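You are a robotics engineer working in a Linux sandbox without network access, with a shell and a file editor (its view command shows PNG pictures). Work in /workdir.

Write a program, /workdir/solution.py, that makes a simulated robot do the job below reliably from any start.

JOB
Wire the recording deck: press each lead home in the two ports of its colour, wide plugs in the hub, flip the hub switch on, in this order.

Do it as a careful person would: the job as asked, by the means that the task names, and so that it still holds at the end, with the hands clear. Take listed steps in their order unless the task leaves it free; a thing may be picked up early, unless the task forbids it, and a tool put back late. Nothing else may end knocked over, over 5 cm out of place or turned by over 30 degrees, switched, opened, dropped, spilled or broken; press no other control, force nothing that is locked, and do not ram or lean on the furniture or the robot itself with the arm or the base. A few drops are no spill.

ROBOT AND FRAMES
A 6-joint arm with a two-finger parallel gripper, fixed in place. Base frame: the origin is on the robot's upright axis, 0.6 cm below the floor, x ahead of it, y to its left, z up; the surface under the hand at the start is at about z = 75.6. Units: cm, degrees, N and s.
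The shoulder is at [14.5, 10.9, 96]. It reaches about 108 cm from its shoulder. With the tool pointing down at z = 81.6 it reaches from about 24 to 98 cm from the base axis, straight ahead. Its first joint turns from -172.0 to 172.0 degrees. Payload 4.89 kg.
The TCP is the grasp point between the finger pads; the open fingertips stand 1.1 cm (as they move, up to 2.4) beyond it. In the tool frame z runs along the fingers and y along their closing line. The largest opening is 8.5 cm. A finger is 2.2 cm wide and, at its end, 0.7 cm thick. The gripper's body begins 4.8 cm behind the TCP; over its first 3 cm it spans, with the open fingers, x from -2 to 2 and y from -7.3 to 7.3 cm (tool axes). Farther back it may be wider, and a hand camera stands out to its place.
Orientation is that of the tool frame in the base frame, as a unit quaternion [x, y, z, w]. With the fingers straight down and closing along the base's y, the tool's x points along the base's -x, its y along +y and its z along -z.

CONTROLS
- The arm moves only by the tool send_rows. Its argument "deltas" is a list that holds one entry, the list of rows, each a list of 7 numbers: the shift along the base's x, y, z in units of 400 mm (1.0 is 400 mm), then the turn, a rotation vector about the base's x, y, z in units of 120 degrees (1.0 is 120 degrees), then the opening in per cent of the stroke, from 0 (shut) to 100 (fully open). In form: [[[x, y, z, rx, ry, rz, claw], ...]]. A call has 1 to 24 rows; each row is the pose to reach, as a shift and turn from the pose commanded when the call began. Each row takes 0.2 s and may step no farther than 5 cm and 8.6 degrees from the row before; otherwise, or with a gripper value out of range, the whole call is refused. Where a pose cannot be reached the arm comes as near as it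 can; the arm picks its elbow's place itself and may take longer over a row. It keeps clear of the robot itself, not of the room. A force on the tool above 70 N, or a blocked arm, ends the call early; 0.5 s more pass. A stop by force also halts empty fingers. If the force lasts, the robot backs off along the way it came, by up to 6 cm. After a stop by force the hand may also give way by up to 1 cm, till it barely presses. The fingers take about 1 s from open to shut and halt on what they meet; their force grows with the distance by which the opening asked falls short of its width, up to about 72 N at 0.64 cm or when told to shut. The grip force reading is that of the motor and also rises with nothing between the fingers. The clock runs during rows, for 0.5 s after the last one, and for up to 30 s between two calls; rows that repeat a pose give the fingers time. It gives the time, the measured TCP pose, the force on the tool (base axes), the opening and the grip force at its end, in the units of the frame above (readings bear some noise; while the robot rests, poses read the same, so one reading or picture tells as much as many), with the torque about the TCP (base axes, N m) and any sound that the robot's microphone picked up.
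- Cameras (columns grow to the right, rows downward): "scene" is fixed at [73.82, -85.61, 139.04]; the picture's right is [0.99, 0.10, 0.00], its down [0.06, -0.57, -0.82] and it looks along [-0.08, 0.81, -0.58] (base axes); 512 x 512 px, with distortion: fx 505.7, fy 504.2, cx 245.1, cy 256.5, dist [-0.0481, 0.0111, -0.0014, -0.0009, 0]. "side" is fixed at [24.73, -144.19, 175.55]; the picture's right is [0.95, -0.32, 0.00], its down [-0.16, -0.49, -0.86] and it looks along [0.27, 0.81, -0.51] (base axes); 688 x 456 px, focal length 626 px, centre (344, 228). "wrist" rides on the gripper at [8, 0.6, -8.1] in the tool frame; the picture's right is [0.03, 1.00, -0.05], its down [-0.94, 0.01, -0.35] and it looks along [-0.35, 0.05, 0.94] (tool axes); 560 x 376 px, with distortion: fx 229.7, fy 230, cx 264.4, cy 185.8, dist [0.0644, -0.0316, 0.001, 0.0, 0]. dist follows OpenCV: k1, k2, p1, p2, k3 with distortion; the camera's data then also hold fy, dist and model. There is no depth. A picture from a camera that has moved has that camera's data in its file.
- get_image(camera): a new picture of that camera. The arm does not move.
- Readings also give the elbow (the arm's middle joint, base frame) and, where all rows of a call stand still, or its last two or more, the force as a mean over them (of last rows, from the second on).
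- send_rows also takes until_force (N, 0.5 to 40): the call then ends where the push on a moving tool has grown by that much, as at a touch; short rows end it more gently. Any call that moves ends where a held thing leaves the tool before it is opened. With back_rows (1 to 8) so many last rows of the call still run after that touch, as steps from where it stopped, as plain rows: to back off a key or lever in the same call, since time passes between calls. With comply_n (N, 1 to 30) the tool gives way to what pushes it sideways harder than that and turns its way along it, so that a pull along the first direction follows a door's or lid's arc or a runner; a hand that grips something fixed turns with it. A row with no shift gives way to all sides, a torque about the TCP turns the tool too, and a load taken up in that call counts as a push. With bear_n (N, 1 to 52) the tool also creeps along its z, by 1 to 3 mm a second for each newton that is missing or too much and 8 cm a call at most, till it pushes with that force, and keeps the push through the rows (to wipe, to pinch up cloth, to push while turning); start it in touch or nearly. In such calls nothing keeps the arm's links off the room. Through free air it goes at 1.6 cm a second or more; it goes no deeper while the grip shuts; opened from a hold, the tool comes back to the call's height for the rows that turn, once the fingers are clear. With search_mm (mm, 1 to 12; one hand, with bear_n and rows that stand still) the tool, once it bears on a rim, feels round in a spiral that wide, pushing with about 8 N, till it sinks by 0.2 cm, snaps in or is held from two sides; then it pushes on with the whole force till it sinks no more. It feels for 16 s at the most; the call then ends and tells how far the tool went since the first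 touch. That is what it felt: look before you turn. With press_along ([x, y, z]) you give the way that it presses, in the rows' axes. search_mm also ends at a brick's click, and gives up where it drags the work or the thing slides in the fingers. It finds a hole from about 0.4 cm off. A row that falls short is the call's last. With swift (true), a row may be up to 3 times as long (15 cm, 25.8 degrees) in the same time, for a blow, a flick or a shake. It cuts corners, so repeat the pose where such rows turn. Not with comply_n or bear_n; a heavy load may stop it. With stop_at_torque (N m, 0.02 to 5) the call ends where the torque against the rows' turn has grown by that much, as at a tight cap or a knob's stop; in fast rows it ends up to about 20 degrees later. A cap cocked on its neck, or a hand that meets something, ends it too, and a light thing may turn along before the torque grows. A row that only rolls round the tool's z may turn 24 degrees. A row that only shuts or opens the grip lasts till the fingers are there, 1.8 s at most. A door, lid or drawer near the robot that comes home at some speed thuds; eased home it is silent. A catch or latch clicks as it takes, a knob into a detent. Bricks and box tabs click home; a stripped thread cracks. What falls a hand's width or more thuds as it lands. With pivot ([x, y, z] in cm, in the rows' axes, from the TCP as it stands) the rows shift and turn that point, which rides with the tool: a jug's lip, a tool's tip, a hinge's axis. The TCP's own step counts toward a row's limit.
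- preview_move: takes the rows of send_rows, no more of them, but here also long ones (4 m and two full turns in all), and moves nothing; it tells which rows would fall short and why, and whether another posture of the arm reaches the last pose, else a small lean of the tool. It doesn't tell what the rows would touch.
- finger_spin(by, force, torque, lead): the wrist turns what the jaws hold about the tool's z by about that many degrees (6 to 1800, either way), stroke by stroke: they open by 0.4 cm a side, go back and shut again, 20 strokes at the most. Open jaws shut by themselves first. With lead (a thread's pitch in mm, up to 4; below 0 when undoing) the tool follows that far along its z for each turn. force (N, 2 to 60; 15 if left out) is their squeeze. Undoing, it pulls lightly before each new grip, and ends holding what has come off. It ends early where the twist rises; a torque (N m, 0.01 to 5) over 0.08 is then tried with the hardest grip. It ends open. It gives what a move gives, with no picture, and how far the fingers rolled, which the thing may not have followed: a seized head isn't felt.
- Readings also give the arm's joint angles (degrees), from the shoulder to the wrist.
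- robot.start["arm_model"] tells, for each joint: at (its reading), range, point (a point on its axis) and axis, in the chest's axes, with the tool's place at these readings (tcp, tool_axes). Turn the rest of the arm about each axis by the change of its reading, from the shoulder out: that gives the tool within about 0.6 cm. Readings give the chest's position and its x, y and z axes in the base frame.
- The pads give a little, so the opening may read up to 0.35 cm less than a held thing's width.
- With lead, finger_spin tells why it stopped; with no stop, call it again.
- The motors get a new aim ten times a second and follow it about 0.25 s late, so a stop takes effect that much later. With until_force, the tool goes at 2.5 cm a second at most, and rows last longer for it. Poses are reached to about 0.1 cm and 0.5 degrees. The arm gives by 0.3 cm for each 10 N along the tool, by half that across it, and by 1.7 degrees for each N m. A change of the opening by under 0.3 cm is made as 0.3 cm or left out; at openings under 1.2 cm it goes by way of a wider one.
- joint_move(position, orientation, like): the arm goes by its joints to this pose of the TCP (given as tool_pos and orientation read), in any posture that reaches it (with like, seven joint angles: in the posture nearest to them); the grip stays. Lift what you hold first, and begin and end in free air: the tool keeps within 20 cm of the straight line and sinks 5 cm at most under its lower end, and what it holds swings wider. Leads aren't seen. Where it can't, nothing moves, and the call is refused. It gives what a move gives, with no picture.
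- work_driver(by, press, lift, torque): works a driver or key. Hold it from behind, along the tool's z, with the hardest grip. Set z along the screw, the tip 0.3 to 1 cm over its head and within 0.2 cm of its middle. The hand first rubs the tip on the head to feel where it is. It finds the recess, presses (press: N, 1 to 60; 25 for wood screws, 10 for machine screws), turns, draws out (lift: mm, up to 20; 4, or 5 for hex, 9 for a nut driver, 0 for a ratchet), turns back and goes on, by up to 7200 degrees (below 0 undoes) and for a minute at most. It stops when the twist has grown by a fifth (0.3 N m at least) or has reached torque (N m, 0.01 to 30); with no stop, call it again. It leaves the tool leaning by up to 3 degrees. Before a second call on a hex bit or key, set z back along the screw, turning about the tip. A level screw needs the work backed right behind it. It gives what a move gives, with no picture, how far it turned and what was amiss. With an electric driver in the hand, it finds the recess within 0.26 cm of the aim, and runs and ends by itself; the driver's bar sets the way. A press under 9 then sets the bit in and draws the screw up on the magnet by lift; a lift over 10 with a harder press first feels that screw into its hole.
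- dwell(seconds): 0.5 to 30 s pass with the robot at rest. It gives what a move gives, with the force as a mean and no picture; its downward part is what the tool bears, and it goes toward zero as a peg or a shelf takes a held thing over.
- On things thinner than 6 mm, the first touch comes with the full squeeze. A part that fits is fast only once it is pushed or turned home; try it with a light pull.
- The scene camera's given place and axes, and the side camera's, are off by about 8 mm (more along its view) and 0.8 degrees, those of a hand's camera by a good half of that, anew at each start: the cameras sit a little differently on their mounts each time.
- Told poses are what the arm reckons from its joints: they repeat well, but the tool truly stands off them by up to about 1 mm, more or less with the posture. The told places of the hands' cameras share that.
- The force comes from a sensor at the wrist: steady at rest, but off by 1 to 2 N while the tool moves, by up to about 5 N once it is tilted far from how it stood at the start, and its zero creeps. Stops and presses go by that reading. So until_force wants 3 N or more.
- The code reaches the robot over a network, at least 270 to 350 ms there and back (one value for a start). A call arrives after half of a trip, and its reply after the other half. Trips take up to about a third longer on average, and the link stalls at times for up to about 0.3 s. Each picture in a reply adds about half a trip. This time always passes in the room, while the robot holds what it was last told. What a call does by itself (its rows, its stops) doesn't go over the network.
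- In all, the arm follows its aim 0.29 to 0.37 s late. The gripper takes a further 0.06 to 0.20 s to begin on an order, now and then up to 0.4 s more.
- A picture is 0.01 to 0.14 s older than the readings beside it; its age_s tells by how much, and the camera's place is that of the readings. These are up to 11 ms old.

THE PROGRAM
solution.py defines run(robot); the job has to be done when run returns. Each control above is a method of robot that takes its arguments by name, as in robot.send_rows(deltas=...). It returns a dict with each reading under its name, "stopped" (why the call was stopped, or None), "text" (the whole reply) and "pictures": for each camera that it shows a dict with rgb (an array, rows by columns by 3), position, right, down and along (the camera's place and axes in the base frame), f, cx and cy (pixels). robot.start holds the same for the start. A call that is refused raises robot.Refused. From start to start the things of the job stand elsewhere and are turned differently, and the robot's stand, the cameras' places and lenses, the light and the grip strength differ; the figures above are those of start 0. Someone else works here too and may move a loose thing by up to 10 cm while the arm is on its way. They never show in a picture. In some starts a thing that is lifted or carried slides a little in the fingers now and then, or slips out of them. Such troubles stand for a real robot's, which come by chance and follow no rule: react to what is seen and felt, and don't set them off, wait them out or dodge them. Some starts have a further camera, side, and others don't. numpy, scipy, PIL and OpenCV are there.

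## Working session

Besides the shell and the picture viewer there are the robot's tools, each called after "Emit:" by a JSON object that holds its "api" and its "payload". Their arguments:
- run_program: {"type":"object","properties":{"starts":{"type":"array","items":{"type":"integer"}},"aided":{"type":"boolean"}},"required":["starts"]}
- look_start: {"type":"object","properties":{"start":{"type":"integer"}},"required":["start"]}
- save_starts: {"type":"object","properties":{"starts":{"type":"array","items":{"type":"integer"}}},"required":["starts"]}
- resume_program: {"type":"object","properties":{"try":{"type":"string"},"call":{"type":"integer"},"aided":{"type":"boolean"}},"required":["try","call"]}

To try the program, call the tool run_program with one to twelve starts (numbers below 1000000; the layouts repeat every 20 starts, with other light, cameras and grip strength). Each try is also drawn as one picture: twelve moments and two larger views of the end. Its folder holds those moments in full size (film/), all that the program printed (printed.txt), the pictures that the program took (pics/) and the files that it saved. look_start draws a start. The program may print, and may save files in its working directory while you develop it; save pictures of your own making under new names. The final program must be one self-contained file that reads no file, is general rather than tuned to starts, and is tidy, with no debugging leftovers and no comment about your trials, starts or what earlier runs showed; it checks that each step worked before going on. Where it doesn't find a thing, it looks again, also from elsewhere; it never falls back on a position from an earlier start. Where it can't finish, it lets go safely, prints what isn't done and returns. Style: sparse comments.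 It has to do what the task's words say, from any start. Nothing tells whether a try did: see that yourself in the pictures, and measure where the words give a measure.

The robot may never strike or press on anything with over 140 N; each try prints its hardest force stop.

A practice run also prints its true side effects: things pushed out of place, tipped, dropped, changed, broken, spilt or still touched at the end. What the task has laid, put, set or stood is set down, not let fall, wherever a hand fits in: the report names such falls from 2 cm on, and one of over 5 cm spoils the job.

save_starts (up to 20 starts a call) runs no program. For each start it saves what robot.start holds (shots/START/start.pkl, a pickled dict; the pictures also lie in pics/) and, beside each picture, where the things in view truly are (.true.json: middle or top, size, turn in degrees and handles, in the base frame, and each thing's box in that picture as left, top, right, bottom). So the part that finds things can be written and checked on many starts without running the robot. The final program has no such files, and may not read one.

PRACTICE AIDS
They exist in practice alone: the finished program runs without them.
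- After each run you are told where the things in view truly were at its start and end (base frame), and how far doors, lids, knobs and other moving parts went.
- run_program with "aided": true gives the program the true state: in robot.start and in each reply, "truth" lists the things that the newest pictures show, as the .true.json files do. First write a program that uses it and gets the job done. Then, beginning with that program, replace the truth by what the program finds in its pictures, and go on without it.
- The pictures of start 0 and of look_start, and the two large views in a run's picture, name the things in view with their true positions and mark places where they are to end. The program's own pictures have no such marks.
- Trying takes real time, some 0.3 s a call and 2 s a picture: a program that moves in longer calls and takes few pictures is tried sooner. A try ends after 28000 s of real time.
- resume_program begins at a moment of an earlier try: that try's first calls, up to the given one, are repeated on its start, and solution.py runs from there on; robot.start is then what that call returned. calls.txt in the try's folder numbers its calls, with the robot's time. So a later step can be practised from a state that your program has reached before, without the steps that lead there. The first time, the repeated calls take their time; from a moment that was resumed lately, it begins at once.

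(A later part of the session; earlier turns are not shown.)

```bash
cd /workdir && cat src/c_arm.py src/f_grasp.py
```

```text
TOOL_DOWN = np.diag([-1.0, 1.0, -1.0])
STROKE = 8.52
CORD_GAP = 0.18


def attitude(yaw=0.0, lean=0.0, roll=0.0):
    """Tool axes; with a lean the fingers point toward the ports and the hand stays back."""
    return rot("z", yaw) @ rot("x", roll) @ rot("y", -lean) @ TOOL_DOWN


class Arm:
    """The robot's controls, with all poses in one working frame."""

    def __init__(self, robot):
        self.robot = robot
        self.frame = Pose()
        self.reply = robot.start
        self.aim = self.home = self.measured()
        self.gap = robot.start["opening"]
        self.told_mount = self.aim.inv() * View(robot.start["pictures"]["wrist"]).told
        self.mount_fix = Pose()
        self.cast = 0
        self.latched = 0

    def measured(self):
        return Pose(self.reply["tool_pos"], Rotation.from_quat(self.reply["orientation"]).as_matrix())

    @property
    def pose(self):
        return self.frame.inv() * self.measured()

    @property
    def force(self):
        return np.asarray(self.reply.get("mean force", self.reply["force"])) @ self.frame.R

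    @property
    def mount(self):
        return self.told_mount * self.mount_fix

    @property
    def holding(self):
        return self.gap <= CORD_GAP and self.reply["opening"] > 0.02 and self.reply["gripper_force"] > 2

    def listen(self, reply):
        """Counts the plugs that are fast: each snaps as it goes home and pops as it comes loose."""
        sounds = str(reply.get("heard"))
        self.latched += sounds.count("snap") - sounds.count("pop")
        return reply

    def send(self, poses, **options):
        """Runs through the poses, a row each; tells whether the call was stopped."""
        poses = [self.frame * pose for pose in poses]
        for first in range(0, len(poses), 24):
            part = poses[first:first + 24]
            rows = [[*(pose.p - self.aim.p) / 40,
                     *Rotation.from_matrix(pose.R @ self.aim.R.T).as_rotvec(degrees=True) / 120,
                     np.clip(100 * self.gap / STROKE, 0, 100)] for pose in part]
            self.reply = self.listen(self.robot.send_rows(deltas=[np.array(rows).tolist()], **options))
            self.aim = part[-1]
            if self.reply["stopped"]:
                self.aim = self.measured()
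                return True
        return False

    def move(self, *goals, step=4.0, turn=8.0, rest=1, gap=None, **options):
        """Goes through the goals; a stop for a lost load is passed over while the fingers still hold it."""
        if gap is not None:
            self.gap = gap
        here, poses = self.frame.inv() * self.aim, []
        for goal in goals:
            poses += between(here, goal, step, turn)
            here = goal
        stopped = self.send(poses + [here] * rest, **options)
        if stopped and poses and self.holding and "left the tool" in self.reply["stopped"]:
            done = np.argmin([np.linalg.norm(p.p - self.pose.p) + np.linalg.norm(p.R - self.pose.R) for p in poses])
            return self.move(*poses[done + 1:], step=1.01 * step, turn=1.01 * turn, rest=max(rest, 1), **options)
        return stopped

    def picture(self, camera):
        return View(self.listen(self.robot.get_image(camera=camera))["pictures"][camera])

    def look(self):
        self.aim = self.measured()
        view = self.picture("wrist")
        view.gap = self.reply["opening"]
        return self.place(view)

    def place(self, view):
        view.pose = self.frame.inv() * view.told * self.mount_fix
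        view.cast = self.cast
        mask_fingers(view, view.pose * self.mount.inv(), view.gap)
        return view


WALL_Y = 33.7
HUB_HALF, HUB_DEPTH = 10.8, 7.0
SHUT_REACH = 2.41
PINCH_GAP = 1.5
LOW_FLOOR, HIGH_FLOOR = 0.07, 0.47
LOCAL_X, LOCAL_Y = np.arange(-12, 5.01, CELL), np.arange(-7, 7.01, CELL)

# A firm grasp is good for pressing the plug home; any other only serves to lay it elsewhere.
# With a landing, the fingers come down there shut and push raised cords aside on their way in.
Grasp = namedtuple("Grasp", "cost tool gap firm on_body landing")


@lru_cache(maxsize=None)
def hand_points(gap):
    """Points all over the gripper, in the tool frame."""
    half = gap / 2
    links = [(1.1, half, half, 0, 3.8), (1.1, half + PAD_THICK, half + PAD_THICK, 0, 3.8),
             (0.8, half + 1.45, half + 1.45, 1.3, 3), (0.8, half + 1.45, half + 3.0, 3, 4.2),
             (1.95, half + 0.2, 0.5, 3.8, 10), (1.95, half + 1.9, 2.2, 3.8, 10),
             (1.2, half + 3.0, 6.5, 4.2, 8), (1.2, 6.5, 6.5, 8, 10),
             (4.0, 1.5, 1.5, 10.2, 24), (1.6, 4.2, 4.2, 10.2, 24), (4.5, 4.5, 4.5, 24, 34)]
    points = [(x * deep, side * (y0 + t * (y1 - y0)), SHUT_REACH - h0 - t * (h1 - h0))
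              for deep, y0, y1, h0, h1 in links
              for x, side, t in product((-1, 0, 1), (-1, 1), np.linspace(0, 1, 5))]
    camera, connector = box(6, 10.3, 2.8, 2.2) - (0, 0, 8.7), box(-6.5, -3.5, 2.2, 2.5) - (0, 0, 11.5)
    return np.vstack([points, camera, connector])


class Deck:
    """The ports, those that hold their plugs, those that were heard to snap, and the room left for the hand."""

    def __init__(self, frame, ports):
        self.frame, self.ports, self.seated, self.snapped = frame, ports, set(), set()
        self.to_first_frame = frame.inv()
        self.microphone_y = max((p.y for p in ports if p.colour == "orange"), key=abs)

    @property
    def vacant(self):
        return [port for port in self.ports if port not in self.seated]

    def slid(self, y):
        """How far the row of ports has been pushed from its first place, at this y."""
        return self.to_first_frame(self.frame((0, y, 0)))[0]

    @property
    def most_slid(self):
        return max(self.slid(port.y) for port in self.ports)

    def span(self, colour):
        return np.sort([port.y for port in self.ports if port.colour == colour])

    def begun(self, colour):
        return any(port.colour == colour for port in self.seated)

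    def open(self, span):
        return not any(span[0] < port.y < span[1] for port in self.seated)

    def crossed(self, lead, frame=Pose()):
        """Whether the lead's plugs lie in the other order than their ports, along this frame's y."""
        plugs = sorted(lead.plugs, key=lambda plug: frame.inv()(plug.pose.p)[1])
        ports = sorted((port for port in self.ports if port.colour == lead.colour), key=lambda port: port.y)
        return len(plugs) == 2 and plugs[0].kind != ports[0].kind

    def fits(self, tool, gap, wall=WALL_Y):
        points = tool(hand_points(round(gap, 1)))
        x, y, z = points.T
        blocked = self.to_first_frame(self.frame(points))[:, 1] > wall
        blocked |= (x > -0.1) & (z < np.where(y > HUB_HALF, 6.5, 5.1))
        blocked |= (x > 2.4) & (z < 7.5)
        blocked |= (x > 0.8) & (z < 9.8) & (abs(y - self.microphone_y) < 2.2)
        for port in self.seated:
            blocked |= (x > -3.7) & (z < 3.1) & (abs(y - port.y) < port.kind.half_width + 0.15)
        place = self.frame(tool.p)
        wrist = heading(tool) + wrap(self.frame.yaw - np.degrees(np.arctan2(place[1], place[0])) + 12)
        return abs(wrist) < 160 and not blocked.any()

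    def admits(self, port, hold, leeway=0.0):
        """Whether there is room for the hand once a plug held like this is home."""
        return self.fits(seat(port).shifted(x=-leeway) * hold.inv(), 2 * port.kind.half_width, WALL_Y + 0.6)


def by_wall(port):
    return port.y > WALL_Y - 8


def heading(tool):
    return np.degrees(np.arctan2(-tool.R[0, 1], tool.R[1, 1]))


def centred(pose, tool):
    """Where a plug comes to lie in the tool frame as the pads close on its flanks."""
    local = tool.inv() * pose
    along = local.R[:, 0] * (1, 0, 1)
    along /= np.linalg.norm(along)
    across = np.array([0, np.sign(local.R[1, 1]), 0])
    return Pose(local.p * (1, 0, 1), np.c_[along, across, np.cross(along, across)])


def hull(views, points, layer):
    """How surely these points are filled: the least that any view which sees them shows."""
    least = np.full(points.shape[:-1], 2, np.float32)
    for view in views:
        least = np.minimum(least, sample(layer(view) + 2 * (1 - view.free), view.project(points), 2.0))
    return np.where(least > 1.01, 0, least)


def on_local(image, points):
    return sample(image, (points[..., ::-1] - (LOCAL_Y[0], LOCAL_X[0])) / CELL)


def direction(degrees):
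    return np.stack([np.cos(np.radians(degrees)), np.sin(np.radians(degrees))], -1)


def trace_cord(own):
    """Follows the cord from the sleeve on a local map: rows of x, y and heading, 0.4 cm apart."""
    own = cv2.GaussianBlur(own, (0, 0), 1.5)
    path = [(SLEEVE_END, 0.0, 0.0)]
    bends = lattice(*[(0, -4, 4, -9, 9, -15, 15)] * 2, 0).reshape(-1, 3)[:, (0, 1, 1, 2, 2)]
    while len(path) < 19:
        angles = path[-1][2] + bends.cumsum(1)
        ahead = path[-1][:2] - 0.4 * direction(angles).cumsum(1)
        merit = on_local(own, ahead) @ (0.3, 0.25, 0.15, 0.15, 0.15) - 0.0003 * (bends ** 2).sum(1)
        best = merit.argmax()
        if merit[best] < 0.2:
            break
        path.append((*ahead[best, 0], angles[best, 0]))


def surroundings(plug, plugs, views, deck):
    """Local maps round a plug: solid things, lying, low and raised cords; and the course of its own cord."""
    ground = flat(plug.pose)(lattice(LOCAL_X, LOCAL_Y, 0))
    views = sorted(views, key=lambda v: np.linalg.norm(v.pose.p - plug.pose.p))[:4]
    solid = np.float32(on_ground(ground)[..., 2] > ground[..., 2] + 0.1)
    for other in plugs:
        x, y, _ = np.moveaxis(flat(other.pose).inv()(ground), -1, 0)
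        solid += (abs(x) < BODY_HALF + 0.05) & (abs(y) < other.kind.half_width + 0.05)
        solid += (x > SLEEVE_END) & (x < 0) & (abs(y) < 0.35)
        solid += (x > 0) & (x < BODY_HALF + other.kind.tip) & (abs(y) < other.kind.tip_half_width)
    cord = trace_cord(np.maximum(*(hull(views, ground + (0, 0, z), lambda v: v.member[plug.colour]) for z in (0.2, 0.5))))
    cells = lattice(LOCAL_X, LOCAL_Y, 0)[..., :2]
    gaps = cKDTree(outline_of(plug.kind, cord)).query(cells, distance_upper_bound=0.3)[0]
    outside = np.float32(ramp(gaps, 0.12, 0.22) * (abs(cells[..., 1]) >= half_widths(plug.kind, cells[..., 0])))

    lying, low, raised = (outside * hull(views, ground + (0, 0, z), lambda v: v.thin) for z in (0.25, 0.8, 1.15))
    raised = np.maximum(raised, hull(views, ground + (0, 0, 1.2), lambda v: (1 - v.member[plug.colour]) * v.thin))
    for colour, z in product({port.colour for port in deck.seated}, (1.6, 2, 2.4, 2.8)):
        cords = hull(views, ground + (0, 0, z), lambda v: v.member[colour] * v.thin)
        raised = np.maximum(raised, cords * outside if colour == plug.colour else cords)
    return np.dstack([solid * outside, lying, low, ramp(raised, 0.3, 0.8)]), cord


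def half_widths(kind, xs):
    return np.select([xs < SLEEVE_END, xs < -BODY_HALF - 0.01, xs < BODY_HALF + 0.01, xs < BODY_HALF + kind.tip],
                     [0, 0.35, kind.half_width, kind.tip_half_width])


def outline_of(kind, cord):
    xs = np.arange(SLEEVE_END, BODY_HALF + kind.tip, 0.1)
    fine = ndimage.zoom(cord, (4, 1), order=1, mode="nearest")
    return np.vstack([np.c_[xs, side * half_widths(kind, xs)] for side in (-1, 1)]
                     + [fine[:, :2] + r * direction(fine[:, 2] + 90) for r in (-0.2, 0, 0.2)]
                     + [lattice(x, np.linspace(-1, 1, 15) * kind.half_width, 0)[:, :2] for x in (-BODY_HALF, BODY_HALF)])


def finger_places(kind, clutter, cord):
    """Yields places for the open fingers round body or cord, with what stands in their way."""
    outline = outline_of(kind, cord)
    anchors = [(x, 0, 0, skew) for x in (-0.45, -0.15, -0.8, 0.3, 0.8, 1.3, 1.75, -1.25, -1.75)
               for skew in (0, -12, 12, -25, 25, -40, 40)]
    anchors += [(*row, skew) for row in cord[2:-2:2] for skew in (0, -15, 15, -35, 35, -55, 55)]
    lengthwise, outward = np.linspace(-1.15, 1.15, 13)[:, None, None], np.arange(-2.45, 1.3, 0.1)[:, None]
    for x, y, angle, skew in anchors:
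        along, across = direction(angle + skew), direction(angle + skew + 90)
        near = outline[abs((outline - (x, y)) @ along) < PAD_HALF + 0.15] - (x, y)
        faces, in_way = [], np.zeros(5)
        for side in (across, -across):
            edge = (near @ side).max()
            strips = on_local(clutter, (x, y) + lengthwise * along + (edge + outward) * side).sum(0)
            swept = (0.02 * strips * (edge + outward > 0)).cumsum(0)[-5:]
            choices = np.c_[np.minimum(swept / (0.03, 0.2, 0.3, 0.3), (9, 1, 1, 1)), (0.3, 0.14, 0.05, 0.01, 0)]
            best = np.argmin(choices @ (2, 1, 0.5, 0.5, 1))
            faces.append(edge + 0.12 + 0.1 * best)
            in_way += choices[best]
        middle = (x, y) + across * (faces[0] - faces[1]) / 2
        yield middle, angle + skew, sum(faces), np.copysign(np.hypot(x, y), x), abs(skew), in_way


def landing_place(middle, angle, clutter, cord):
    """Where shut fingers best come down beside raised cords, on the same side as the plug's cord, and its cost."""
    axes = direction(np.array([angle, angle + 90]))
    offsets = lattice((0, -0.7, -1.4), np.arange(-3, 3.1, 0.3), 0).reshape(-1, 3)[:, :2]
    places = middle + offsets @ axes
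    footprint = lattice(np.linspace(-1.4, 1.4, 15), np.linspace(-1.1, 1.1, 23), 0).reshape(-1, 3)[:, :2] @ axes
    solid, _, _, raised = 0.02 * on_local(clutter, places[:, None] + footprint).sum(1).T
    to_cord = np.linspace(places, cord[:8][-1, :2], 60)
    parted = on_local(cv2.blur(clutter[..., 3], (3, 3)), to_cord).max(0)
    costs = 3.2 * np.minimum((solid + raised) / 0.3, 1) + 2 * parted + 0.1 * np.linalg.norm(offsets, axis=1)
    return places[costs.argmin()], costs.min()


def hand_at(middle, floor, angle, lean):
    """The tool's pose with the lowest edge of its fingertips at the height of the floor."""
    tips = Pose((*middle, floor + PAD_HALF * abs(np.sin(np.radians(lean)))), attitude(angle, lean))
    return tips * Pose((0, 0, -SHUT_REACH))


def repeats(tool, tried):
    apart = [(np.sum((tool.p - t.p) ** 2), np.sum((tool.R - t.R) ** 2)) for t in tried]
    return sum(1.4 * np.exp(-shift - turn) + 0.7 * np.exp(-shift / 4) for shift, turn in apart)


def plan_grasp(plug, port, plugs, views, deck, tried=()):
    """The best grasp of a loose plug; tool poses that were tried in vain are avoided."""
    clutter, cord = surroundings(plug, plugs, views, deck)
    options, on_deck = [], not on_ground(plug.pose(plug_parts(plug.kind)[0] / 2))[:, 2].any()
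    ground = flat(plug.pose)
    top = plug.pose.p[2] - ground.p[2] + plug.kind.half_height
    for middle, angle, gap, offset, skew, in_way in finger_places(plug.kind, clutter, cord):
        solid, lying, low, raised, tight = in_way
        on_body, floor = abs(offset) < 2, LOW_FLOOR
        landing, approach = None, 3.2 * raised
        if on_body and approach > 0.5:
            place, cost = landing_place(middle, angle, clutter, cord)
            if 0.4 + cost + low < approach:
                landing, approach = place, 0.4 + cost + low
        cost = 2 * solid + approach + tight + 0.012 * skew
        if not on_body:
            cost += 0.7 + 0.07 * abs(offset) + 1.6 * lying
        elif lying > 0.4:
            cost, floor = cost + 0.8 + 0.4 * abs(offset + 0.45), HIGH_FLOOR
        else:
            cost += 1.6 * lying + 0.25 * abs(offset + 0.45)
        leans = {8: 0, 2: 0.05, 20: 0.2, -12: 0.3, 33: 0.5, -25: 0.5}
        if floor == HIGH_FLOOR or offset > 0.5:
            leans = {2: 0, 8: 0.15, -12: 0.7, 20: 0.9}
        for (lean, extra), flip in product(leans.items(), (0, 180)):
            firm = on_deck and -0.9 < offset < 0 and skew < 30 and 0 < lean < 10 and not flip
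            place = (middle, floor, angle + flip, lean, gap, on_body, landing)
            options.append((cost + extra + 2 + flip / 300, False, place))
            if firm:
                options.append((cost + extra + 2.2 * ramp(top - 2 * plug.kind.half_height, 0.25, 0.45), True, place))

    best = Grasp(np.inf, None, 0, False, False, None)
    for cost, firm, (middle, floor, angle, lean, gap, on_body, landing) in sorted(options, key=lambda o: o[0]):
        if cost >= best.cost:
            break
        tool = ground * hand_at(middle, floor, angle, lean)
        landing = None if landing is None else ground * hand_at(landing, top + 0.15, angle, lean)
        cost += repeats(tool, tried)
        if cost < best.cost and deck.fits(tool, gap) and (not landing or deck.fits(landing, 0)):
            if not firm or deck.admits(port, centred(plug.pose, tool)):
                best = Grasp(cost, tool, gap, firm, on_body, landing)
    return best


def finger_room(others, itself):
    """How far from a cord a finger best stands, with its cost, given the cords at each mm outward."""
    faces = np.arange(4, 15)
    under = np.convolve(others + itself, np.ones(10))[faces + 8]
    costs = 4 * ramp(others.cumsum()[faces], 2, 16) + np.sqrt(np.maximum(under - 2, 0)) / 3 + 0.04 * abs(faces - 8)
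    return faces[costs.argmin()] / 10, costs.min()


def plan_pinch(lead, wish, view, deck, tried):
    """A pinch of this cord alone, where the wish costs least: its cost, place, tool pose and opening.

    The place's x points across the cord, to the side where the plugs lie."""
    spot = lead.cord[wish(lead.cord).argmin()]
    origin = spot + (4, 0, 0)
    cells = origin + lattice(LOCAL_X, LOCAL_Y, 0)
    pixels = view.project(cells)
    own, leads = sample(view.member[lead.colour] * view.thin, pixels), sample(view.thin, pixels)
    others = cv2.morphologyEx(np.float32(leads - own), cv2.MORPH_OPEN, np.ones((2, 2)))
    points = cells[(own > 0.5) & (distance_to(lead.cord, cells) < 1)][:, :2]
    lengthwise, outward = np.linspace(-1.3, 1.3, 14)[:, None, None], np.arange(24)[:, None] / 10
    best = np.inf, None, None, 0
    for point in points[::6]:
        near = points[np.linalg.norm(points - point, axis=1) < 1.2]
        if len(near) < 20:
            continue
        middle = near.mean(0)
        spreads, axes = np.linalg.eigh(np.cov(near.T))
        across = axes[:, 0] * np.sign(axes[:, 0] @ (lead.ends.mean(0)[:2] - middle))
        patches = [middle - origin[:2] + lengthwise * axes[:, 1] + outward * side for side in (across, -across)]
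        faces, in_way = np.transpose([finger_room(on_local(others, p).sum(0), on_local(own, p).sum(0)) for p in patches])
        cost = wish(middle) + in_way.sum() + 2 * ramp(spreads[1], 0.35, 0.15) + 1.5 * ramp(spreads[0], 0.04, 0.08)
        place = Pose((*middle, 0), rot("z", np.degrees(np.arctan2(across[1], across[0]))))
        floor, gap = on_ground(place(box(-1.5, 1.5, PAD_HALF, 0)))[:, 2].max(), max(faces.sum(), 1.25)
        cost += 1.5 * (floor - on_ground(place.p)[2])
        for side, lean in product((90, -90), (0, 20, 35)):
            tool = place * hand_at(((faces[0] - faces[1]) / 2, 0), floor, side, lean)
            total = cost + lean / 40 + 0.2 * ((side < 0) != deck.crossed(lead, place)) + repeats(tool, tried)
            if total < best[0] and deck.fits(tool, gap):
                best = total, place, tool, gap
    return best
```

```bash
cd /workdir && sed -n 225,320p src/g_job.py; cat src/x18.py src/x19.py; cat mkres.py; cat src/dev.py
```

```text
    def draw_back(self):
        """Draws the deck back to its first place, with the open hand astride the hub."""
        arm, deck = self.arm, self.deck
        y = np.clip(10 * (deck.slid(27) / max(deck.slid(0), 0.1) - 1), -8.5, 8.5)
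        astride = Pose((HUB_DEPTH / 2, y, 4.9), rot("y", -4) @ attitude(-90))
        note('  -> draw back', round(y, 1), np.array([deck.slid(k) for k in (-27, 0, 27)])) #DEV
        arm.move(astride.shifted(z=8), gap=STROKE, rest=0)
        if not arm.move(astride.shifted(z=3), astride, step=0.5, until_force=6):
            arm.move(astride.shifted(x=-deck.slid(y) - (STROKE - HUB_DEPTH) / 2 - 0.6), step=0.4, until_force=30)
            note('   drawn', arm.pose.p - astride.p, arm.force, extra(arm.reply)) #DEV
            arm.move(arm.pose.shifted(x=0.9), rest=0)
        arm.move(arm.pose.shifted(z=8), step=2, rest=0)
        deck.frame = arm.frame = arm.frame * Pose((arm.pose.p[0] - astride.p[0], 0, 0))

    def resists(self):
        """Pulls lightly at the held plug; if it is fast, the hand returns."""
        arm, here = self.arm, self.arm.pose
        arm.move(here)
        stopped = arm.move(here.shifted(x=-1.8), step=0.25, rest=2, until_force=7)
        note('   pulled', arm.pose.p - here.p, arm.force, extra(arm.reply)) #DEV
        fast = arm.holding and (stopped or arm.force[0] > 3.5)
        if fast:
            arm.move(here, step=0.25)
        return fast

    def leave(self, port, latched):
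        """Lets go of the plug if it has snapped home since this count, or holds; True if so."""
        arm = self.arm
        if arm.latched <= latched and not self.resists():
            return False
        arm.move(arm.pose)
        self.release()
        self.deck.seated.add(port)
        if arm.latched > latched:
            self.deck.snapped.add(port)
        return True

    def press_again(self, port, depth):
        """Takes a new grip of a plug that stands this deep in its port; it ends at home or on the deck."""
        latched, gap = self.arm.latched, 2 * port.kind.half_width + 0.8
        home, rolled = (seat(port) * Pose(R=rot("x", roll * by_wall(port))) * hand_at((-0.45, 0), -0.45, 0, 8)
                        for roll in (1, WALL_ROLL))
        if self.descend(rolled.shifted(x=depth), gap, 0.3):
            self.arm.move(home.shifted(x=depth), gap=gap - 0.4, until_force=5)
            if self.shut():
                if depth < -0.35 or not self.resists() or port not in self.deck.snapped:
                    self.push(port, home)
                if not self.leave(port, latched):
                    self.carry(Pose((CARRY_X, min(port.y, 25), home.p[2]), home.R))
                    self.lower(SHUT_REACH + 0.2)


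class Job(Hand):
    """Looks the deck over, does one step, and so on, until every plug is seen in its port."""

    def __init__(self, arm, deck):
        super().__init__(arm, deck)
        self.setbacks, self.fumbles, self.shifts, self.levels = (Counter() for _ in range(4))
        self.tried, self.laid = [], set()
        self.views, self.tops, self.plugs, self.leads = [], {}, [], []

    def overview(self):
        """Looks the deck over, and keeps the frame on it if it has slid."""
        arm, deck = self.arm, self.deck
        places = lattice(0, [port.y for port in deck.ports], PORT_Z)
        for glance in (None, *GLANCES, None):
            views = self.look_from(OVERVIEW)
            shift, agreeing = deck_shift(views, places)
            if agreeing >= 4:
                deck.frame = arm.frame = arm.frame * shift
                if agreeing >= 9 or abs(shift(places) - places).max() < 0.3:
                    return [read_colours(arm.place(view)) for view in views]
            elif glance:
                rough = sight_deck(arm, glance)
                deck.frame = arm.frame = rough.shifted(z=arm.frame.p[2] - rough.p[2])
        raise LookupError("the deck is out of sight")

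    def plug_at(self, port, views):
        """The plug that the views show in this port, or None."""
        body = body_points(port.kind)
        views = sorted(views, key=lambda v: abs(v.pose.p[1] - port.y) - 30 * seen(v, seat(port)(body)).mean())[:3]
        plug = best_fit(Plug(port.colour, port.kind, seat(port), 0), views, (0.6, 0.08, 0.05, 2, 2, 2),
                        [Pose((x, 0, 0)) for x in (0, -0.5, -1)])
        shown = [coverage(plug, [view], body) for view in views]
        note(f'   seat {port.colour} {port.y:.1f}', plug.pose.p - seat(port).p, round(plug.score, 2), np.array(shown)) if abs(plug.pose.p[0] + 1.35) > 0.14 or plug.score < 0.35 or max(shown) < 0.8 or min(shown) < 0.45 else 0 #DEV
        return plug if np.mean(shown) > (0.2 if self.arm.latched >= len(self.deck.seated) else 0.5) else None

    def check_seats(self, views):
        """Forgets plugs that have left their ports, and sees to one that isn't fast; True if there is none."""
        arm, deck = self.arm, self.deck
        depths = {port: plug.pose.p[0] - seat(port).p[0] for port in deck.seated if (plug := self.plug_at(port, views))}
        deck.seated = set(depths)
        deck.snapped &= deck.seated
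        arm.latched = min(arm.latched, len(depths))
        doubts = {port: (port not in deck.snapped) - depth - 0.2 * self.shifts[port] for port, depth in depths.items()}
        if arm.latched == len(depths) or max(doubts.values(), default=0) < 0.1:
def push2(self, port, home):
    arm = self.arm
    latched = arm.latched
    own = f'{port.kind.name} {port.colour} plug'
    def track():
        r = arm.listen(arm.robot.get_image(camera='wrist'))
        for q in r['truth']:
            if q['name'] == own: return f"{arm.frame.inv()(q['centre']) - (0, port.y, 0)} yaw {(q['yaw'] - arm.frame.yaw) % 180 - 90:.0f} tilt {q['tilt'] - 90}"
    def trial(y, z, roll=0, pitch=0, yaw=0):
        tip = Pose((0.4, port.y, 2.4))
        o = (tip * Pose(R=rot('x', roll) @ rot('y', pitch) @ rot('z', yaw)) * tip.inv() * home).shifted(0, y, z)
        arm.move(o.shifted(-1.2), step=0.5, rest=3); z0 = arm.force
        out = []
        for x in (-0.6, -0.4, -0.2, 0, 0.15, 0.3):
            arm.move(o.shifted(x), step=0.2, rest=2)
            p, f = arm.pose.p - o.p, arm.force - z0
            out.append(f'{p[0]:.2f}:{-f[0]:.0f}({f[1]:.0f},{f[2]:.0f})')
            if arm.latched > latched or -f[0] > 19: break
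        print(f'y{y:+.2f} z{z:+.2f} r{roll} p{pitch} w{yaw}', ' '.join(out), (arm.pose.p - home.p)[1:], 'SNAP' if arm.latched > latched else '----', track(), flush=True)
        arm.move(o.shifted(-1.3), step=0.3, rest=1)
        if arm.latched > latched: arm.move(o.shifted(-1.8), step=0.3, rest=2)
        if arm.latched > latched: raise LookupError
    for a in [(-0.03, 0, 2), (-0.03, 0, 3.5), (-0.03, 0, 5), (-0.03, 0, 6.5), (-0.03, 0, 8), (-0.03, 0, -3.5)]:
        trial(*a)
    arm.move(home.shifted(-1.2), step=0.5, rest=3); z0 = arm.force
    arm.move(home.shifted(-0.35), step=0.2, rest=2)
    o = home.shifted(arm.pose.p[0] - home.p[0] + (arm.force - z0)[0] / 30)
    for r in ((-0.1, 1.6, 1.05), (-0.1, 4.7, 0, 1.2), (-0.1, 4.7, 0, 1.2)):
        arm.move(o.shifted(r[0]), step=0.7, rest=2)
        arm.send([o.shifted(k) for k in (*r[1:], r[-1])])
        print(r, arm.pose.p - home.p, (arm.force - z0).round(0), extra(arm.reply), track())
        if arm.latched > latched: break
        here = arm.pose; arm.move(here, rest=2); f = arm.force; arm.move(here.shifted(z=0.3), rest=2); print('  lift', f - z0, arm.force - f, arm.pose.p - here.p)
    self.leave(port, latched)
    self.overview(); print('slid', [round(self.deck.slid(y), 2) for y in (-27, 0, 27)])
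    F = arm.frame
    astride = Pose((HUB_DEPTH / 2, 6, 5.2), attitude(-90))
    arm.move(astride.shifted(z=8), gap=STROKE, rest=0)
    print('down', arm.move(astride.shifted(z=3), astride, step=0.5, until_force=6))
    arm.move(gap=0, rest=4); print('shut', arm.reply['opening'], arm.reply['gripper_force'], arm.force, arm.pose.p - astride.p)
    for k in range(1, 9):
        arm.move(astride.shifted(y=-0.35 * k), step=0.2, rest=2); print(k, arm.pose.p - astride.p, arm.force, arm.reply['opening'], extra(arm.reply))
        if arm.pose.p[1] - astride.p[1] < -1 or np.linalg.norm(arm.force) > 50: break
    arm.move(arm.pose); arm.move(gap=STROKE, rest=3); arm.move(arm.pose.shifted(z=8), step=2)
    self.overview(); D = F.inv() * arm.frame; print('moved', D((0, 27.5, 0)), D.yaw)
    raise LookupError
Hand.push = push2
def experiment(job):
    job.read_leads(job.overview()); job.step()
def _tr(arm):
    r = arm.listen(arm.robot.get_image(camera='wrist'))
    return {q['name']: (np.array(q['centre']), q.get('tilt')) for q in r['truth'] if 'plug' in q['name']}
def wire2(self, plug, port, grasp):
    arm, deck = self.arm, self.deck
    plug, grasp = self.pick(plug, port, grasp)
    hold = centred(plug.pose, arm.pose); own = f'{port.kind.name} {port.colour} plug'
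    waiting = Pose((CARRY_X, min(port.y, 25), CARRY_Z)) * hold.inv()
    self.carry(waiting); latched = arm.latched
    places = lattice(0, [p.y for p in deck.ports], PORT_Z)
    def rel():
        T = _tr(arm)
        try: return f"plug {(T[own][0] - T['narrow green plug'][0]) @ arm.frame.R - (0, port.y - 14.5, 0)} tilt {T[own][1] - 90} green {arm.frame.inv()(T['narrow green plug'][0]) - (-1.3, 14.5, 2.4)}"
        except KeyError: return '?'
    def relocalise():
        views = []
        arm.move(arm.pose.shifted(x=-3), step=1, rest=0)
        for *place, lean in OVERVIEW[:2:-1]:
            arm.move(Pose(place, attitude(0, lean)) * Pose(-arm.mount.p), step=3, rest=2); views.append(arm.look())
        for k in range(2):
            shift, n = deck_shift([arm.place(v) for v in views], places)
            deck.frame = arm.frame = arm.frame * shift
            if k == 0: print('      deck', shift((0, port.y, 0)) - (0, port.y, 0), round(shift.yaw, 1), n, 'slid', round(deck.slid(port.y), 1), flush=True)
        arm.move(waiting, step=2, rest=2)
    def say(tag, o): print(f'   {tag}', arm.pose.p - o.p, (arm.force - z0).round(0), extra(arm.reply, 40), flush=True)
    def rows(o, r):
        arm.move(o.shifted(r[0]), step=0.7, rest=2); t0 = arm.reply['time']
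        arm.send([o.shifted(k) for k in (*r[1:], r[-1])], swift=bool(abs(np.diff(r)).max() > 4.95))
        say(f'{r} t {arm.reply["time"] - t0:.1f}', o); print('     ', rel())
    def hammer(o, r):
        rows(o, (-0.1, 1.6, 1.2))
        for k in range(3):
            if arm.latched > latched: break
            if k == 0:
                arm.move(arm.pose); arm.move(gap=1.9, rest=4); say('open', o); print('     ', rel())
                rear = Pose((arm.pose.p[0] - (1.3 + 1.1 + (hold.inv()((0, 0, 1.9)))[0]), *arm.pose.p[1:]), o.R)
                arm.move(rear.shifted(-0.4), step=0.5); arm.move(gap=0.9, rest=8); say(f"narrow {arm.reply['opening']}", rear); print('     ', rel())
            rows(rear, r); print('      opening', arm.reply['opening']); rear = Pose((arm.pose.p[0], *rear.p[1:]), o.R)
        raise LookupError
    for kind, r in TRIALS:
        hold = self.held(plug, hold); home = self.approach(port, hold, False); z0 = arm.force
        for x in np.arange(-0.65, 1, 0.25):
            arm.move(home.shifted(x), step=0.2, rest=2)
            if (arm.force - z0)[0] < -3.5: break
        say('probe', home); print('     ', rel())
        o = home.shifted(arm.pose.p[0] - home.p[0] + (arm.force - z0)[0] / 30)
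        dict(R=rows, H=hammer)[kind](o, r)
        if arm.latched > latched:
            here = arm.pose.shifted(-max(deck.slid(port.y) + arm.pose.p[0] - home.p[0], 1))
            for k in range(2):
                if arm.latched > latched: arm.send([arm.pose.shifted(-8 - 3 * k), arm.pose.shifted(2), arm.pose.shifted(-1.5), arm.pose.shifted(-1.5)], swift=True); say('yank', home)
            if arm.latched > latched: raise LookupError
        else:
            for k in range(3): arm.move(arm.pose.shifted(-0.25), step=0.2, rest=2); say('back', o)
        relocalise()
        if deck.slid(port.y) > 7: break
    raise LookupError
Job.wire = wire2
TRIALS = [('R', (-0.1, 1.6, 1.05)), ('R', (-0.1, 1.6, 1.05)), ('R', (-2.3, 1.4, 1.2)), ('R', (-0.1, 4.7, 0, 1.2)), ('R', (-0.1, 1.6, 1.05)), ('R', (-0.1, 4.7, 0, 1.2))]
def experiment(job):
    job.read_leads(job.overview()); job.step()
# mkres.py EXPERIMENT|- ROUNDS run:call ...   (resume with call-1)
import sys,pickle,re,subprocess,numpy as np
from tools import log
exp,rounds=sys.argv[1],int(sys.argv[2]); S={}
for spec in sys.argv[3:]:
    run,c=spec.split(':'); c=int(c); C=pickle.load(open(f'runs/{run}/cal.pkl','rb')); L=log(run)
    n,p,R,seated=[f for f in C['frames'] if f[0]==c][0]
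    latched=int(re.search(rf'call {c} .*latched (\d+)',open(f'runs/{run}/notes.txt').read())[1])
    S[L[c-1][2]['time']]=dict(at=list(L[c-1][2]['tool_pos']),frame=(p.tolist(),R.tolist()),fix=[a.tolist() for a in C['fix']],told=[a.tolist() for a in C['told']],ports=[(k,float(y)) for k,y in C['ports']],
        seated=seated,latched=latched,levels=[{k:int(v) for k,v in d.items()} for d in C['levels'][c]],home=(list(L[0][2]['tool_pos']),list(L[0][2]['orientation'])))
subprocess.run(['./build.sh','dev'])
open('solution.py','a').write(f'''
DEV_ROUNDS = {rounds}
_S = {S!r}
def experiment(job):
    if job.wire_all(): print('switch', job.switch_on())
def _run(robot):
    s = _S[min(_S, key=lambda t: abs(t - robot.start['time']) / 20 + np.linalg.norm(np.subtract(_S[t]['at'], robot.start['tool_pos'])))]
    arm = Arm.__new__(Arm); arm.robot = robot; arm.reply = robot.start
    arm.aim = arm.measured(); arm.gap = robot.start['opening']; arm.latched = s['latched']; arm.cast = 0
    arm.home = Pose(s['home'][0], Rotation.from_quat(s['home'][1]).as_matrix())
    arm.frame, arm.mount_fix, arm.told_mount = Pose(*s['frame']), Pose(*s['fix']), Pose(*s['told'])
    ports = [Port(k, LEADS[k][int(abs(y) > HUB_HALF)], y) for k, y in s['ports']]
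    job = Job(arm, Deck(arm.frame, ports)); job.deck.seated = {{ports[k] for k in s['seated']}}; job.deck.snapped = {{p for p in job.deck.seated if s['latched'] >= len(s['seated']) or p.y < 27}}
    job.levels, job.shifts = map(Counter, s['levels'])
    register(job); experiment(job)
''' + (open(f'src/{exp}.py').read() if exp!='-' else ''))


import pickle as _pk, traceback as _tb
from PIL import Image as _Im
np.set_printoptions(precision=2, suppress=True, linewidth=200)
DEV_ROUNDS = 44
_D = {'notes': None, 'job': None, 'robot': None, 'save': True}
def note(*a):
    if _D['notes'] is None: _D['notes'] = open('notes.txt', 'w')
    print(*a, file=_D['notes'], flush=True)
class Logger:
    def __init__(s, robot):
        s._r = robot; s.start = robot.start; s.Refused = robot.Refused; s.log = [('start', {}, robot.start)]; s.truth = []
    def __getattr__(s, name):
        def call(**kw):
            r = getattr(s._r, name)(**kw)
            q = dict(r)
            if r.get('pictures'):
                q['pictures'] = {c: {**p, 'rgb': cv2.imencode('.png', np.asarray(p['rgb'], np.uint8))[1]} for c, p in r['pictures'].items()}
                s.truth = r.get('truth', [])
            else: q.pop('truth', None)
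            s.log.append((name, kw, q))
            return r
        return call
def ncalls(): return len(_D['robot'].log) - 1
def register(job):
    _D['job'] = job; a = job.arm
    note('frame', a.frame.p, round(a.frame.yaw, 1), a.mount.p, ' '.join(f'{p.colour[0]}{p.y:.2f}' for p in job.deck.ports))
def extra(r, n=60):
    return [l[:n] for l in r['text'].split('\n') if not l.startswith(('chest', 'elbow', 'joint', 'time', 'tool_pos', 'orient', 'force', 'mean f', 'wrist_t', 'opening', 'gripper_f'))] or ''
def leverage(arm):
    e = arm.pose((-1.1, 0, 2.41)); F = np.array(arm.reply['force']) @ arm.frame.R
    return f"P {-(np.array(arm.reply['wrist_torque']) @ arm.frame.R * 100 + np.cross(arm.pose.p - e, F))[1] / 2.8:.0f}"
def tell(self, port, s):
    arm = self.arm; t = ''
    if not _D['robot'].truth: return
    for q in arm.listen(arm.robot.get_image(camera='wrist'))['truth']:
        P = arm.frame.inv()(q['centre'])
        if q['name'] == f'{port.kind.name} {port.colour} plug' and abs(P[1] - port.y) < 2.5 and P[0] > -3.5:
            t = f"plug {P - (0, port.y, 0)} yaw {(q['yaw'] - arm.frame.yaw) % 180 - 90:.0f} tilt {q['tilt'] - 90}"
    note('     @' + s, arm.pose((-1.1, 0, 2.41)) - (0, port.y, 0), t)
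def _true(plug):
    F = _D['job'].arm.frame
    T = [(F.inv() * Pose(t['centre'], rot('z', t['yaw'] + 90)) * Pose((2.1 - t['size'][2] / 2, 0, 0)), t['tilt']) for t in _D['robot'].truth if t['name'] == f'{plug.kind.name} {plug.colour} plug']
    if not T: return ''
    P, tilt = min(T, key=lambda t: np.linalg.norm(t[0].p - plug.pose.p))
    return f'true {plug.pose.inv()(P.p)} {wrap(P.yaw - plug.pose.yaw):.0f} tilt {tilt}'
def _draw(v, plugs, s):
    im = cv2.resize(np.clip(v.balanced * 70, 0, 255).astype(np.uint8), None, fx=s, fy=s, interpolation=cv2.INTER_CUBIC)
    for p in plugs:
        for q in (v.project(p.pose(silhouette(p, v)[0])) + .5) * s - .5: cv2.circle(im, tuple(np.round(q).astype(int).tolist()), 0, (255, 0, 255), -1)
    return im
def _crop(im, q, name):
    if _D['save']: _Im.fromarray(cv2.getRectSubPix(im, (300, 300), (float(q[0]), float(q[1])))).save(f'd{ncalls():04d}_{name}.jpg', quality=90)
def show_grasp(job, plug, g, v):
    t = flat(plug.pose).inv() * g.tool
    note('   grasp', f'cost {g.cost:.2f} firm {g.firm} body {g.on_body} gap {g.gap:.2f}' + (f' PART {(g.landing.p - g.tool.p).round(1)}' if g.landing else ''), t((0, 0, SHUT_REACH)), f'skew {heading(t):.0f} lean {np.degrees(np.arcsin(-g.tool.R[2, 0])):.0f} z {plug.pose.p[2]:.2f}', _true(plug))
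    im = _draw(v, [plug], 2)
    for s in (1, -1):
        c = g.tool([(x, s * (g.gap / 2 + y), SHUT_REACH) for x, y in ((-1.1, 0), (1.1, 0), (1.1, .72), (-1.1, .72))])
        cv2.polylines(im, [np.round(v.project(c) * 2).astype(np.int32)], True, (0, 255, 255))
    _crop(im, v.project(plug.pose((-1, 0, 0))) * 2, 'grasp')
def show_pinch(tool, v, gap):
    im = _draw(v, [], 2)
    for s in (1, -1):
        c = tool([(x, s * (gap / 2 + y), SHUT_REACH) for x, y in ((-1.1, 0), (1.1, 0), (1.1, .72), (-1.1, .72))])
        cv2.polylines(im, [np.round(v.project(c) * 2).astype(np.int32)], True, (0, 255, 255))
    _crop(im, v.project(tool((0, 0, SHUT_REACH))) * 2, 'grasp')
def keep_state(job):
    a, d = job.arm, job.deck
    _D.setdefault('frames', []).append((ncalls(), a.frame.p, a.frame.R, [k for k, p in enumerate(d.ports) if p in d.seated]))
    _D.setdefault('levels', {})[ncalls()] = dict(job.levels), {k: v for k, v in job.shifts.items() if isinstance(k, str)}
    if _D['save']: _pk.dump({'fix': (a.mount_fix.p, a.mount_fix.R), 'told': (a.told_mount.p, a.told_mount.R), 'ports': [(p.colour, p.y) for p in d.ports], 'frames': _D['frames'], 'levels': _D['levels']}, open('cal.pkl', 'wb'))
def show_held(job, plug, hold, fit, v):
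    d = (job.arm.pose * hold).inv() * fit.pose
    note('   held', d.p, f'pitch {Rotation.from_matrix(d.R).as_rotvec(degrees=True)[1]:.1f} score {fit.score:.2f} kept {plug.score:.2f}', _true(fit))
    _crop(_draw(v, [fit], 3), v.project(fit.pose.p) * 3, 'held')
def show_round(job, views, plugs):
    cells = lattice(np.arange(-31, 3, .1), np.arange(-44, 36, .1), 0.5); tot = 0; wt = 1e-12
    for v in views:
        px = v.project(cells); s = cells - v.pose.p; w = (sample(v.clear, px) > .99) * (s[..., 2] ** 2 / (s ** 2).sum(-1)) ** 25
        tot = tot + sample(v.balanced, px) * w[..., None]; wt = wt + w[..., None]
    im = np.clip(tot / wt * 70, 0, 255).astype(np.uint8)
    for p in plugs:
        c = p.pose([(x * 1.3, y * p.kind.half_width, 0) for x, y in ((-1, -1), (1, -1), (1.8, 0), (1, 1), (-1, 1))])
        cv2.polylines(im, [np.round((c[:, 1::-1] + (44, 31)) * 10).astype(np.int32)], True, (255, 0, 255))
    cv2.putText(im, f'call {ncalls()}', (5, 15), 0, .5, (255, 255, 255))
    if _D['save']: _Im.fromarray(im).save(f'd{ncalls():04d}_round.jpg', quality=90)
_run = run
def run(robot):
    _D['robot'] = robot = Logger(robot)
    try: _run(robot)
    except Exception: note(_tb.format_exc()); print('EXC')
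    finally:
        if _D['save']: _pk.dump(robot.log, open('log.pkl', 'wb'))
```

```bash
cd /workdir && cat src/f_plan.py src/a_geom.py; cat sm.py ed.py rd.sh; cat lint.py
```

```text
BERTHS = np.linspace(-27, 27, 11)
HALF_LANE = 4.6
LOOP_LENGTH = 17.3


def shared(one, two):
    """How far ranges overlap; below zero, the gap between them."""
    return np.minimum(one[..., 1], two[..., 1]) - np.maximum(one[..., 0], two[..., 0])


def remote(lane, span):
    return ramp(shared(lane, span), -2, -14)


def touch(one, two):
    """How far two leads lie across each other, from 0 to 1."""
    return (distance_to(one.cord, two.cord).min() < 0.45) * ramp(shared(one.lane, two.lane), 0.5, 3.5)


def stacking(contact, levels):
    """How much the lead of each column lies on top of the lead of each row."""
    return (levels > levels[:, None]) * contact


def plan_work(leads, levels, efforts, deck):
    """The next lead, with the berth to lay it in, or with None if it is to be wired.

    A seated cord traps what lies under it, so leads are moved until they can be wired in an
    order in which each lies on top and comes to lie over no loose one."""
    count = len(leads)
    spans = np.array([deck.span(lead.colour) for lead in leads])
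    begun = np.array([deck.begun(lead.colour) for lead in leads])
    ranks = np.array(list(permutations(range(count))))
    precedes = (ranks[:, :, None] < ranks[:, None]).reshape(len(ranks), -1).astype(float)
    encloses = shared(spans[:, None], spans) >= np.ptp(spans, axis=1)
    berths = BERTHS[:, None] + (-HALF_LANE, HALF_LANE)
    crossed = sum((0.7 * ramp(shared(berths, deck.span(port.colour)), 0, 3) for port in deck.seated), 0 * BERTHS)

    def weigh(spent, step, lanes, contact, levels):
        stack = stacking(contact, levels)
        buries = ramp(shared(spans[:, None] + (-2, 2), lanes), 0.3, 3.5)
        orders = precedes @ (3 * buries + 3 * stack + 2.5 * encloses + 4 * begun).ravel()
        fetching = np.maximum(1.6 * remote(lanes, spans), 0.8 * stack.max(0)).sum() + 0.3 * stack.sum()
        step = step or (leads[ranks[orders.argmin()].argmin()], None)
        return spent + orders.min() + fetching, spent, step, lanes, contact, levels

    contact = np.array([[touch(one, two) for one in leads] for two in leads])
    best = weigh(0, None, np.array([lead.lane for lead in leads]), contact, levels)
    plans = [best]
    for depth in range(5):
        longer = []
        for _, spent, step, lanes, contact, levels in plans:
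            costs = spent + efforts + 9 * begun + 3 * stacking(contact, levels).sum(1)
            for k, b in np.argwhere((costs[:, None] < best[0]) & (abs(lanes.mean(1)[:, None] - BERTHS) > 6)):
                moved, touching = np.arange(count) == k, contact.copy()
                touching[k] = touching[:, k] = ramp(shared(berths[b], lanes), 0, 2.5)
                longer.append(weigh(costs[k] + crossed[b], step if depth else (leads[k], BERTHS[b]),
                                    np.where(moved[:, None], berths[b], lanes), touching,
                                    np.where(moved, levels.max() + 1, levels)))
        plans = sorted(longer, key=lambda plan: plan[0])[:50]
        best = min([best] + plans, key=lambda plan: plan[0])
    note('  plan', round(best[0], 1), ' '.join(f'{l.colour[0].upper()}[{l.lane[0]:.0f},{l.lane[1]:.0f}]{len(l.plugs)}' + (f'>{q.mean():.0f}' if q[0] != l.lane[0] else '') for l, q in zip(leads, best[3]))) #DEV
    return best[2]


def loop_place(colour, middle, leeway, tops):
    """Where the bend of a lead is best laid so that it and its plugs rest on the bare deck."""
    others = np.clip(sum(top for other, top in tops.items() if other != colour), 0, 1)
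    crowd = cv2.blur(np.maximum(others, np.float32(0.5 * (abs(MAP_Y) > DECK_SIZE[1] / 2 - 0.5))), (55, 45))
    places = lattice(np.arange(-25.5, -22.4, 0.5), np.arange(BERTHS[0], BERTHS[-1], 0.5), 0).reshape(-1, 3)
    cost = ((places[:, 1] - middle) / leeway) ** 2 + 0.1 * abs(places[:, 0] + 25)
    cost += 12 * on_map(cv2.blur(others, (27, 33)), places)
    cost += sum(6 * on_map(crowd, places + (LOOP_LENGTH, y, 0)) for y in (-3.7, 3.7))
    return places[cost.argmin()]


def free_spots(colour, start, leads, tops, deck):
    """Places for laying down the end of a lead that lies at start, the best first, with their costs."""
    spots = lattice(np.arange(-14, -5.4, 0.75), np.arange(-27, 24.1, 0.75), 0).reshape(-1, 3)
    others = np.clip(sum(tops.values()) - 0.7 * tops[colour], 0, 1)
    way = distance_to(start[None], spots)
    cost = 14 * on_map(cv2.blur(others, (50, 55)), spots) + 0.08 * way + 1.5 * ramp(way, 4, 2)
    cost += 0.05 * abs(spots[:, 0] + 8) + 0.03 * np.maximum(-shared(spots[:, (1, 1)], deck.span(colour)), 0)
    for lead in leads:
        if lead.colour != colour:
            cost += ramp(shared(spots[:, (1, 1)], lead.lane), -3, 0)
            continue
        for mate in (plug.pose.p for plug in lead.plugs if np.linalg.norm(plug.pose.p - start) > 0.9):
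            cost += 2 * ramp(distance_to(mate[None], spots), 6.5, 3)
            cost += 1.5 * ((spots[:, 1] - mate[1]) * (start[1] - mate[1]) < 0)
    order = np.argsort(cost)
    return spots[order], cost[order]
"""Wire the recording deck: seat the twelve plugs in their ports, then slide the hub switch on.

Lengths are in cm. The deck frame has its origin on the deck's top under the middle of the
row of ports, x into the ports, y along the row and z up.
"""
from collections import Counter, namedtuple
from functools import lru_cache
from itertools import permutations, product

import cv2
import numpy as np
from scipy import ndimage
from scipy.optimize import least_squares
from scipy.spatial import cKDTree
from scipy.spatial.transform import Rotation

DECK_Z = 76.4
DECK_SIZE = (33.0, 63.0)
DECK_THICK = 1.2
FACE_FROM_MIDDLE = 10.5
NEAR_EDGE = -26.2


def rot(axis, degrees):
    return Rotation.from_euler(axis, degrees, degrees=True).as_matrix()


def rotvec(vector):
    return cv2.Rodrigues(np.asarray(vector, float))[0]


def wrap(degrees):
    return (degrees + 180) % 360 - 180


class Pose:
    """A rigid frame: p is its origin and the columns of R are its axes."""

    def __init__(self, p=(0, 0, 0), R=np.eye(3)):
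        self.p, self.R = np.array(p, float), np.array(R, float)

    def __call__(self, points):
        return np.asarray(points, float) @ self.R.T + self.p

    def __mul__(self, other):
        return Pose(self(other.p), self.R @ other.R)

    def inv(self):
        return Pose(-self.p @ self.R, self.R.T)

    def shifted(self, x=0.0, y=0.0, z=0.0):
        return Pose(self.p + (x, y, z), self.R)

    @property
    def yaw(self):
        return np.degrees(np.arctan2(self.R[1, 0], self.R[0, 0]))


def between(start, goal, step, turn):
    """Poses on the way to the goal, at most so many cm and degrees apart."""
    spin = Rotation.from_matrix(goal.R @ start.R.T).as_rotvec()
    count = int(max(np.linalg.norm(goal.p - start.p) / step, np.degrees(np.linalg.norm(spin)) / turn)) + 1
    return [Pose(start.p + t * (goal.p - start.p), rotvec(t * spin) @ start.R)
            for t in np.arange(1, count + 1) / count]


def lattice(xs, ys, zs):
    return np.stack(np.meshgrid(xs, ys, zs, indexing="ij"), -1).squeeze()


def sample(image, uv, outside=0.0):
    flat = uv.reshape(-1, 2).astype(np.float32)
    count = len(flat)
    flat = np.resize(flat, (count // 1024 + 1, 1024, 2))
    values = cv2.remap(image, flat, None, cv2.INTER_LINEAR, borderValue=(outside,) * 4)
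    values = values.reshape((-1,) + image.shape[2:])[:count]
    return values.reshape(uv.shape[:-1] + image.shape[2:])


class View:
    """A picture with its lens; pose is the camera's place in the frame worked in."""

    def __init__(self, picture):
        self.rgb = np.asarray(picture["rgb"], np.float32)
        axes = np.array([picture["right"], picture["down"], picture["along"]], float).T
        self.told = Pose(picture["position"], Rotation.from_matrix(axes).as_matrix())
        self.pose = self.told
        self.focal = np.array([picture["f"], picture.get("fy", picture["f"])], float)
        self.centre = np.array([picture["cx"], picture["cy"]], float)
        self.dist = np.array(picture.get("dist", np.zeros(5)), float)
        self.clear = np.ones(self.rgb.shape[:2], np.float32)

    def project(self, points, pose=None):
        pose = pose or self.pose
        q = (np.asarray(points, float) - pose.p) @ pose.R
        depth = np.maximum(q[..., 2], 1e-3)
        x, y = q[..., 0] / depth, q[..., 1] / depth
        k1, k2, p1, p2, k3 = self.dist
        r2 = np.minimum(x * x + y * y, 2.6)
        gain = 1 + r2 * (k1 + r2 * (k2 + r2 * k3))
        x, y = np.clip(x, -9, 9), np.clip(y, -9, 9)
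        u = x * gain + 2 * p1 * x * y + p2 * (r2 + 2 * x * x)
        v = y * gain + 2 * p2 * x * y + p1 * (r2 + 2 * y * y)
        return np.stack([u, v], -1) * self.focal + self.centre
import sys,glob,re
def summary(d):
    t=open(d+'/notes.txt').read(); out=[]
    for r in re.split(r'\nround ',t)[1:]:
        call=r.split()[2]; m=re.search(r'-> (\w+) (\w+)(.*)',r)
        if not m: out.append(f'{call}:end'); continue
        s=m[1][0]+m[2][0].upper()
        if m[1]=='move': s+=f"{float(m[3].strip(' []').split()[1]):.0f}"
        g=re.search(r'grasp cost (\S+) firm (\w+) body (\w+)',r)
        if g: s+=('' if g[2]=='True' else 'b' if g[3]=='True' else 'c')+(f'{float(g[1]):.1f}' if float(g[1])>.7 else '')
        if 'PART' in r: s+='P'
        if 'snap' in r: s+='+'
        s+='J'*r.count(' jab ')+'D'*r.count(' drawn ')+'E'*r.count(' eased ')+'H'*r.count(' hooked ')+'U'*r.count(' pulled ')
        if 'pop' in r: s+='POP'
        if 'search' in r: s+='S'
        if ' lever ' in r: s+='L'
        if 'flip True' in r: s+='f'
        if 'rolled' in r: s+='R'
        if 'blocked' in r: s+='K'
        if 'snagged' in r: s+='G'
        if 'rise stopped' in r: s+='^'
        if 'thud' in r: s+='THUD'
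        if re.search(r'carried.*stopped',r): s+='#'
        if 'aside' in r: s+='>'
        if 'FAILED' in r:
            last=[l.split()[0] for l in r.split('FAILED')[0].strip().split('\n') if l.split()[0] not in('aside','carried')][-1]
            s=f'{call}:{s}!{last}'
        elif '+' not in s: s=f'{call}:{s}'
        out.append(s)
    print(d.split('/')[-1],' '.join(out),'EXC' if 'Traceback' in t else '',open(d+'/printed.txt').read().strip()[-80:])
import os
for d in sorted(glob.glob(f'/workdir/runs/{sys.argv[1]}*'),key=lambda d:int(d.split('start')[-1])):
    if os.path.exists(d+'/notes.txt'): summary(d)
def rep(name,old,new,count=1):
    p=f'/workdir/src/{name}.py'; s=open(p).read()
    assert old in s,('missing',old[:60])
    open(p,'w').write(s.replace(old,new,count))
def span(name,first,until,new):
    p=f'/workdir/src/{name}.py'; s=open(p).read()
    a=s.index(first); b=s.index(until,a+1) if until else len(s)
    open(p,'w').write(s[:a]+new+s[b:])
#!/bin/sh
# rd.sh run call : one round's notes
awk -v c="$2" '/^round /{p=($4==c)} p' /workdir/runs/$1/notes.txt | grep -v '^   [wnr][A-Z](' | cut -c1-${3:-150}
import ast,builtins,sys,re
s=open('solution.py').read(); t=ast.parse(s)
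defs=set(dir(builtins)); used=[]; attrs=set(); attr_used=[]
for n in ast.walk(t):
    if isinstance(n,(ast.FunctionDef,ast.ClassDef)): defs.add(n.name); attrs.add(n.name)
    elif isinstance(n,ast.arg): defs.add(n.arg)
    elif isinstance(n,ast.alias): defs.add((n.asname or n.name).split('.')[0])
    elif isinstance(n,ast.ExceptHandler) and n.name: defs.add(n.name)
    elif isinstance(n,ast.Name): (used.append(n.id) if isinstance(n.ctx,ast.Load) else defs.add(n.id))
    elif isinstance(n,ast.Attribute):
        if isinstance(n.ctx,ast.Store): attrs.add(n.attr)
        elif ast.unparse(n.value).split('.')[-1] in('self','arm','deck','job'): attr_used.append(n.attr)
print('undefined',set(used)-defs, set(attr_used)-attrs)
print('unused',[d for d in (defs|attrs)-set(dir(builtins)) if len(re.findall(r'\b'+d+r'\b',s))<2])
print('long',[i+1 for i,l in enumerate(s.split('\n')) if len(l)>125])
```

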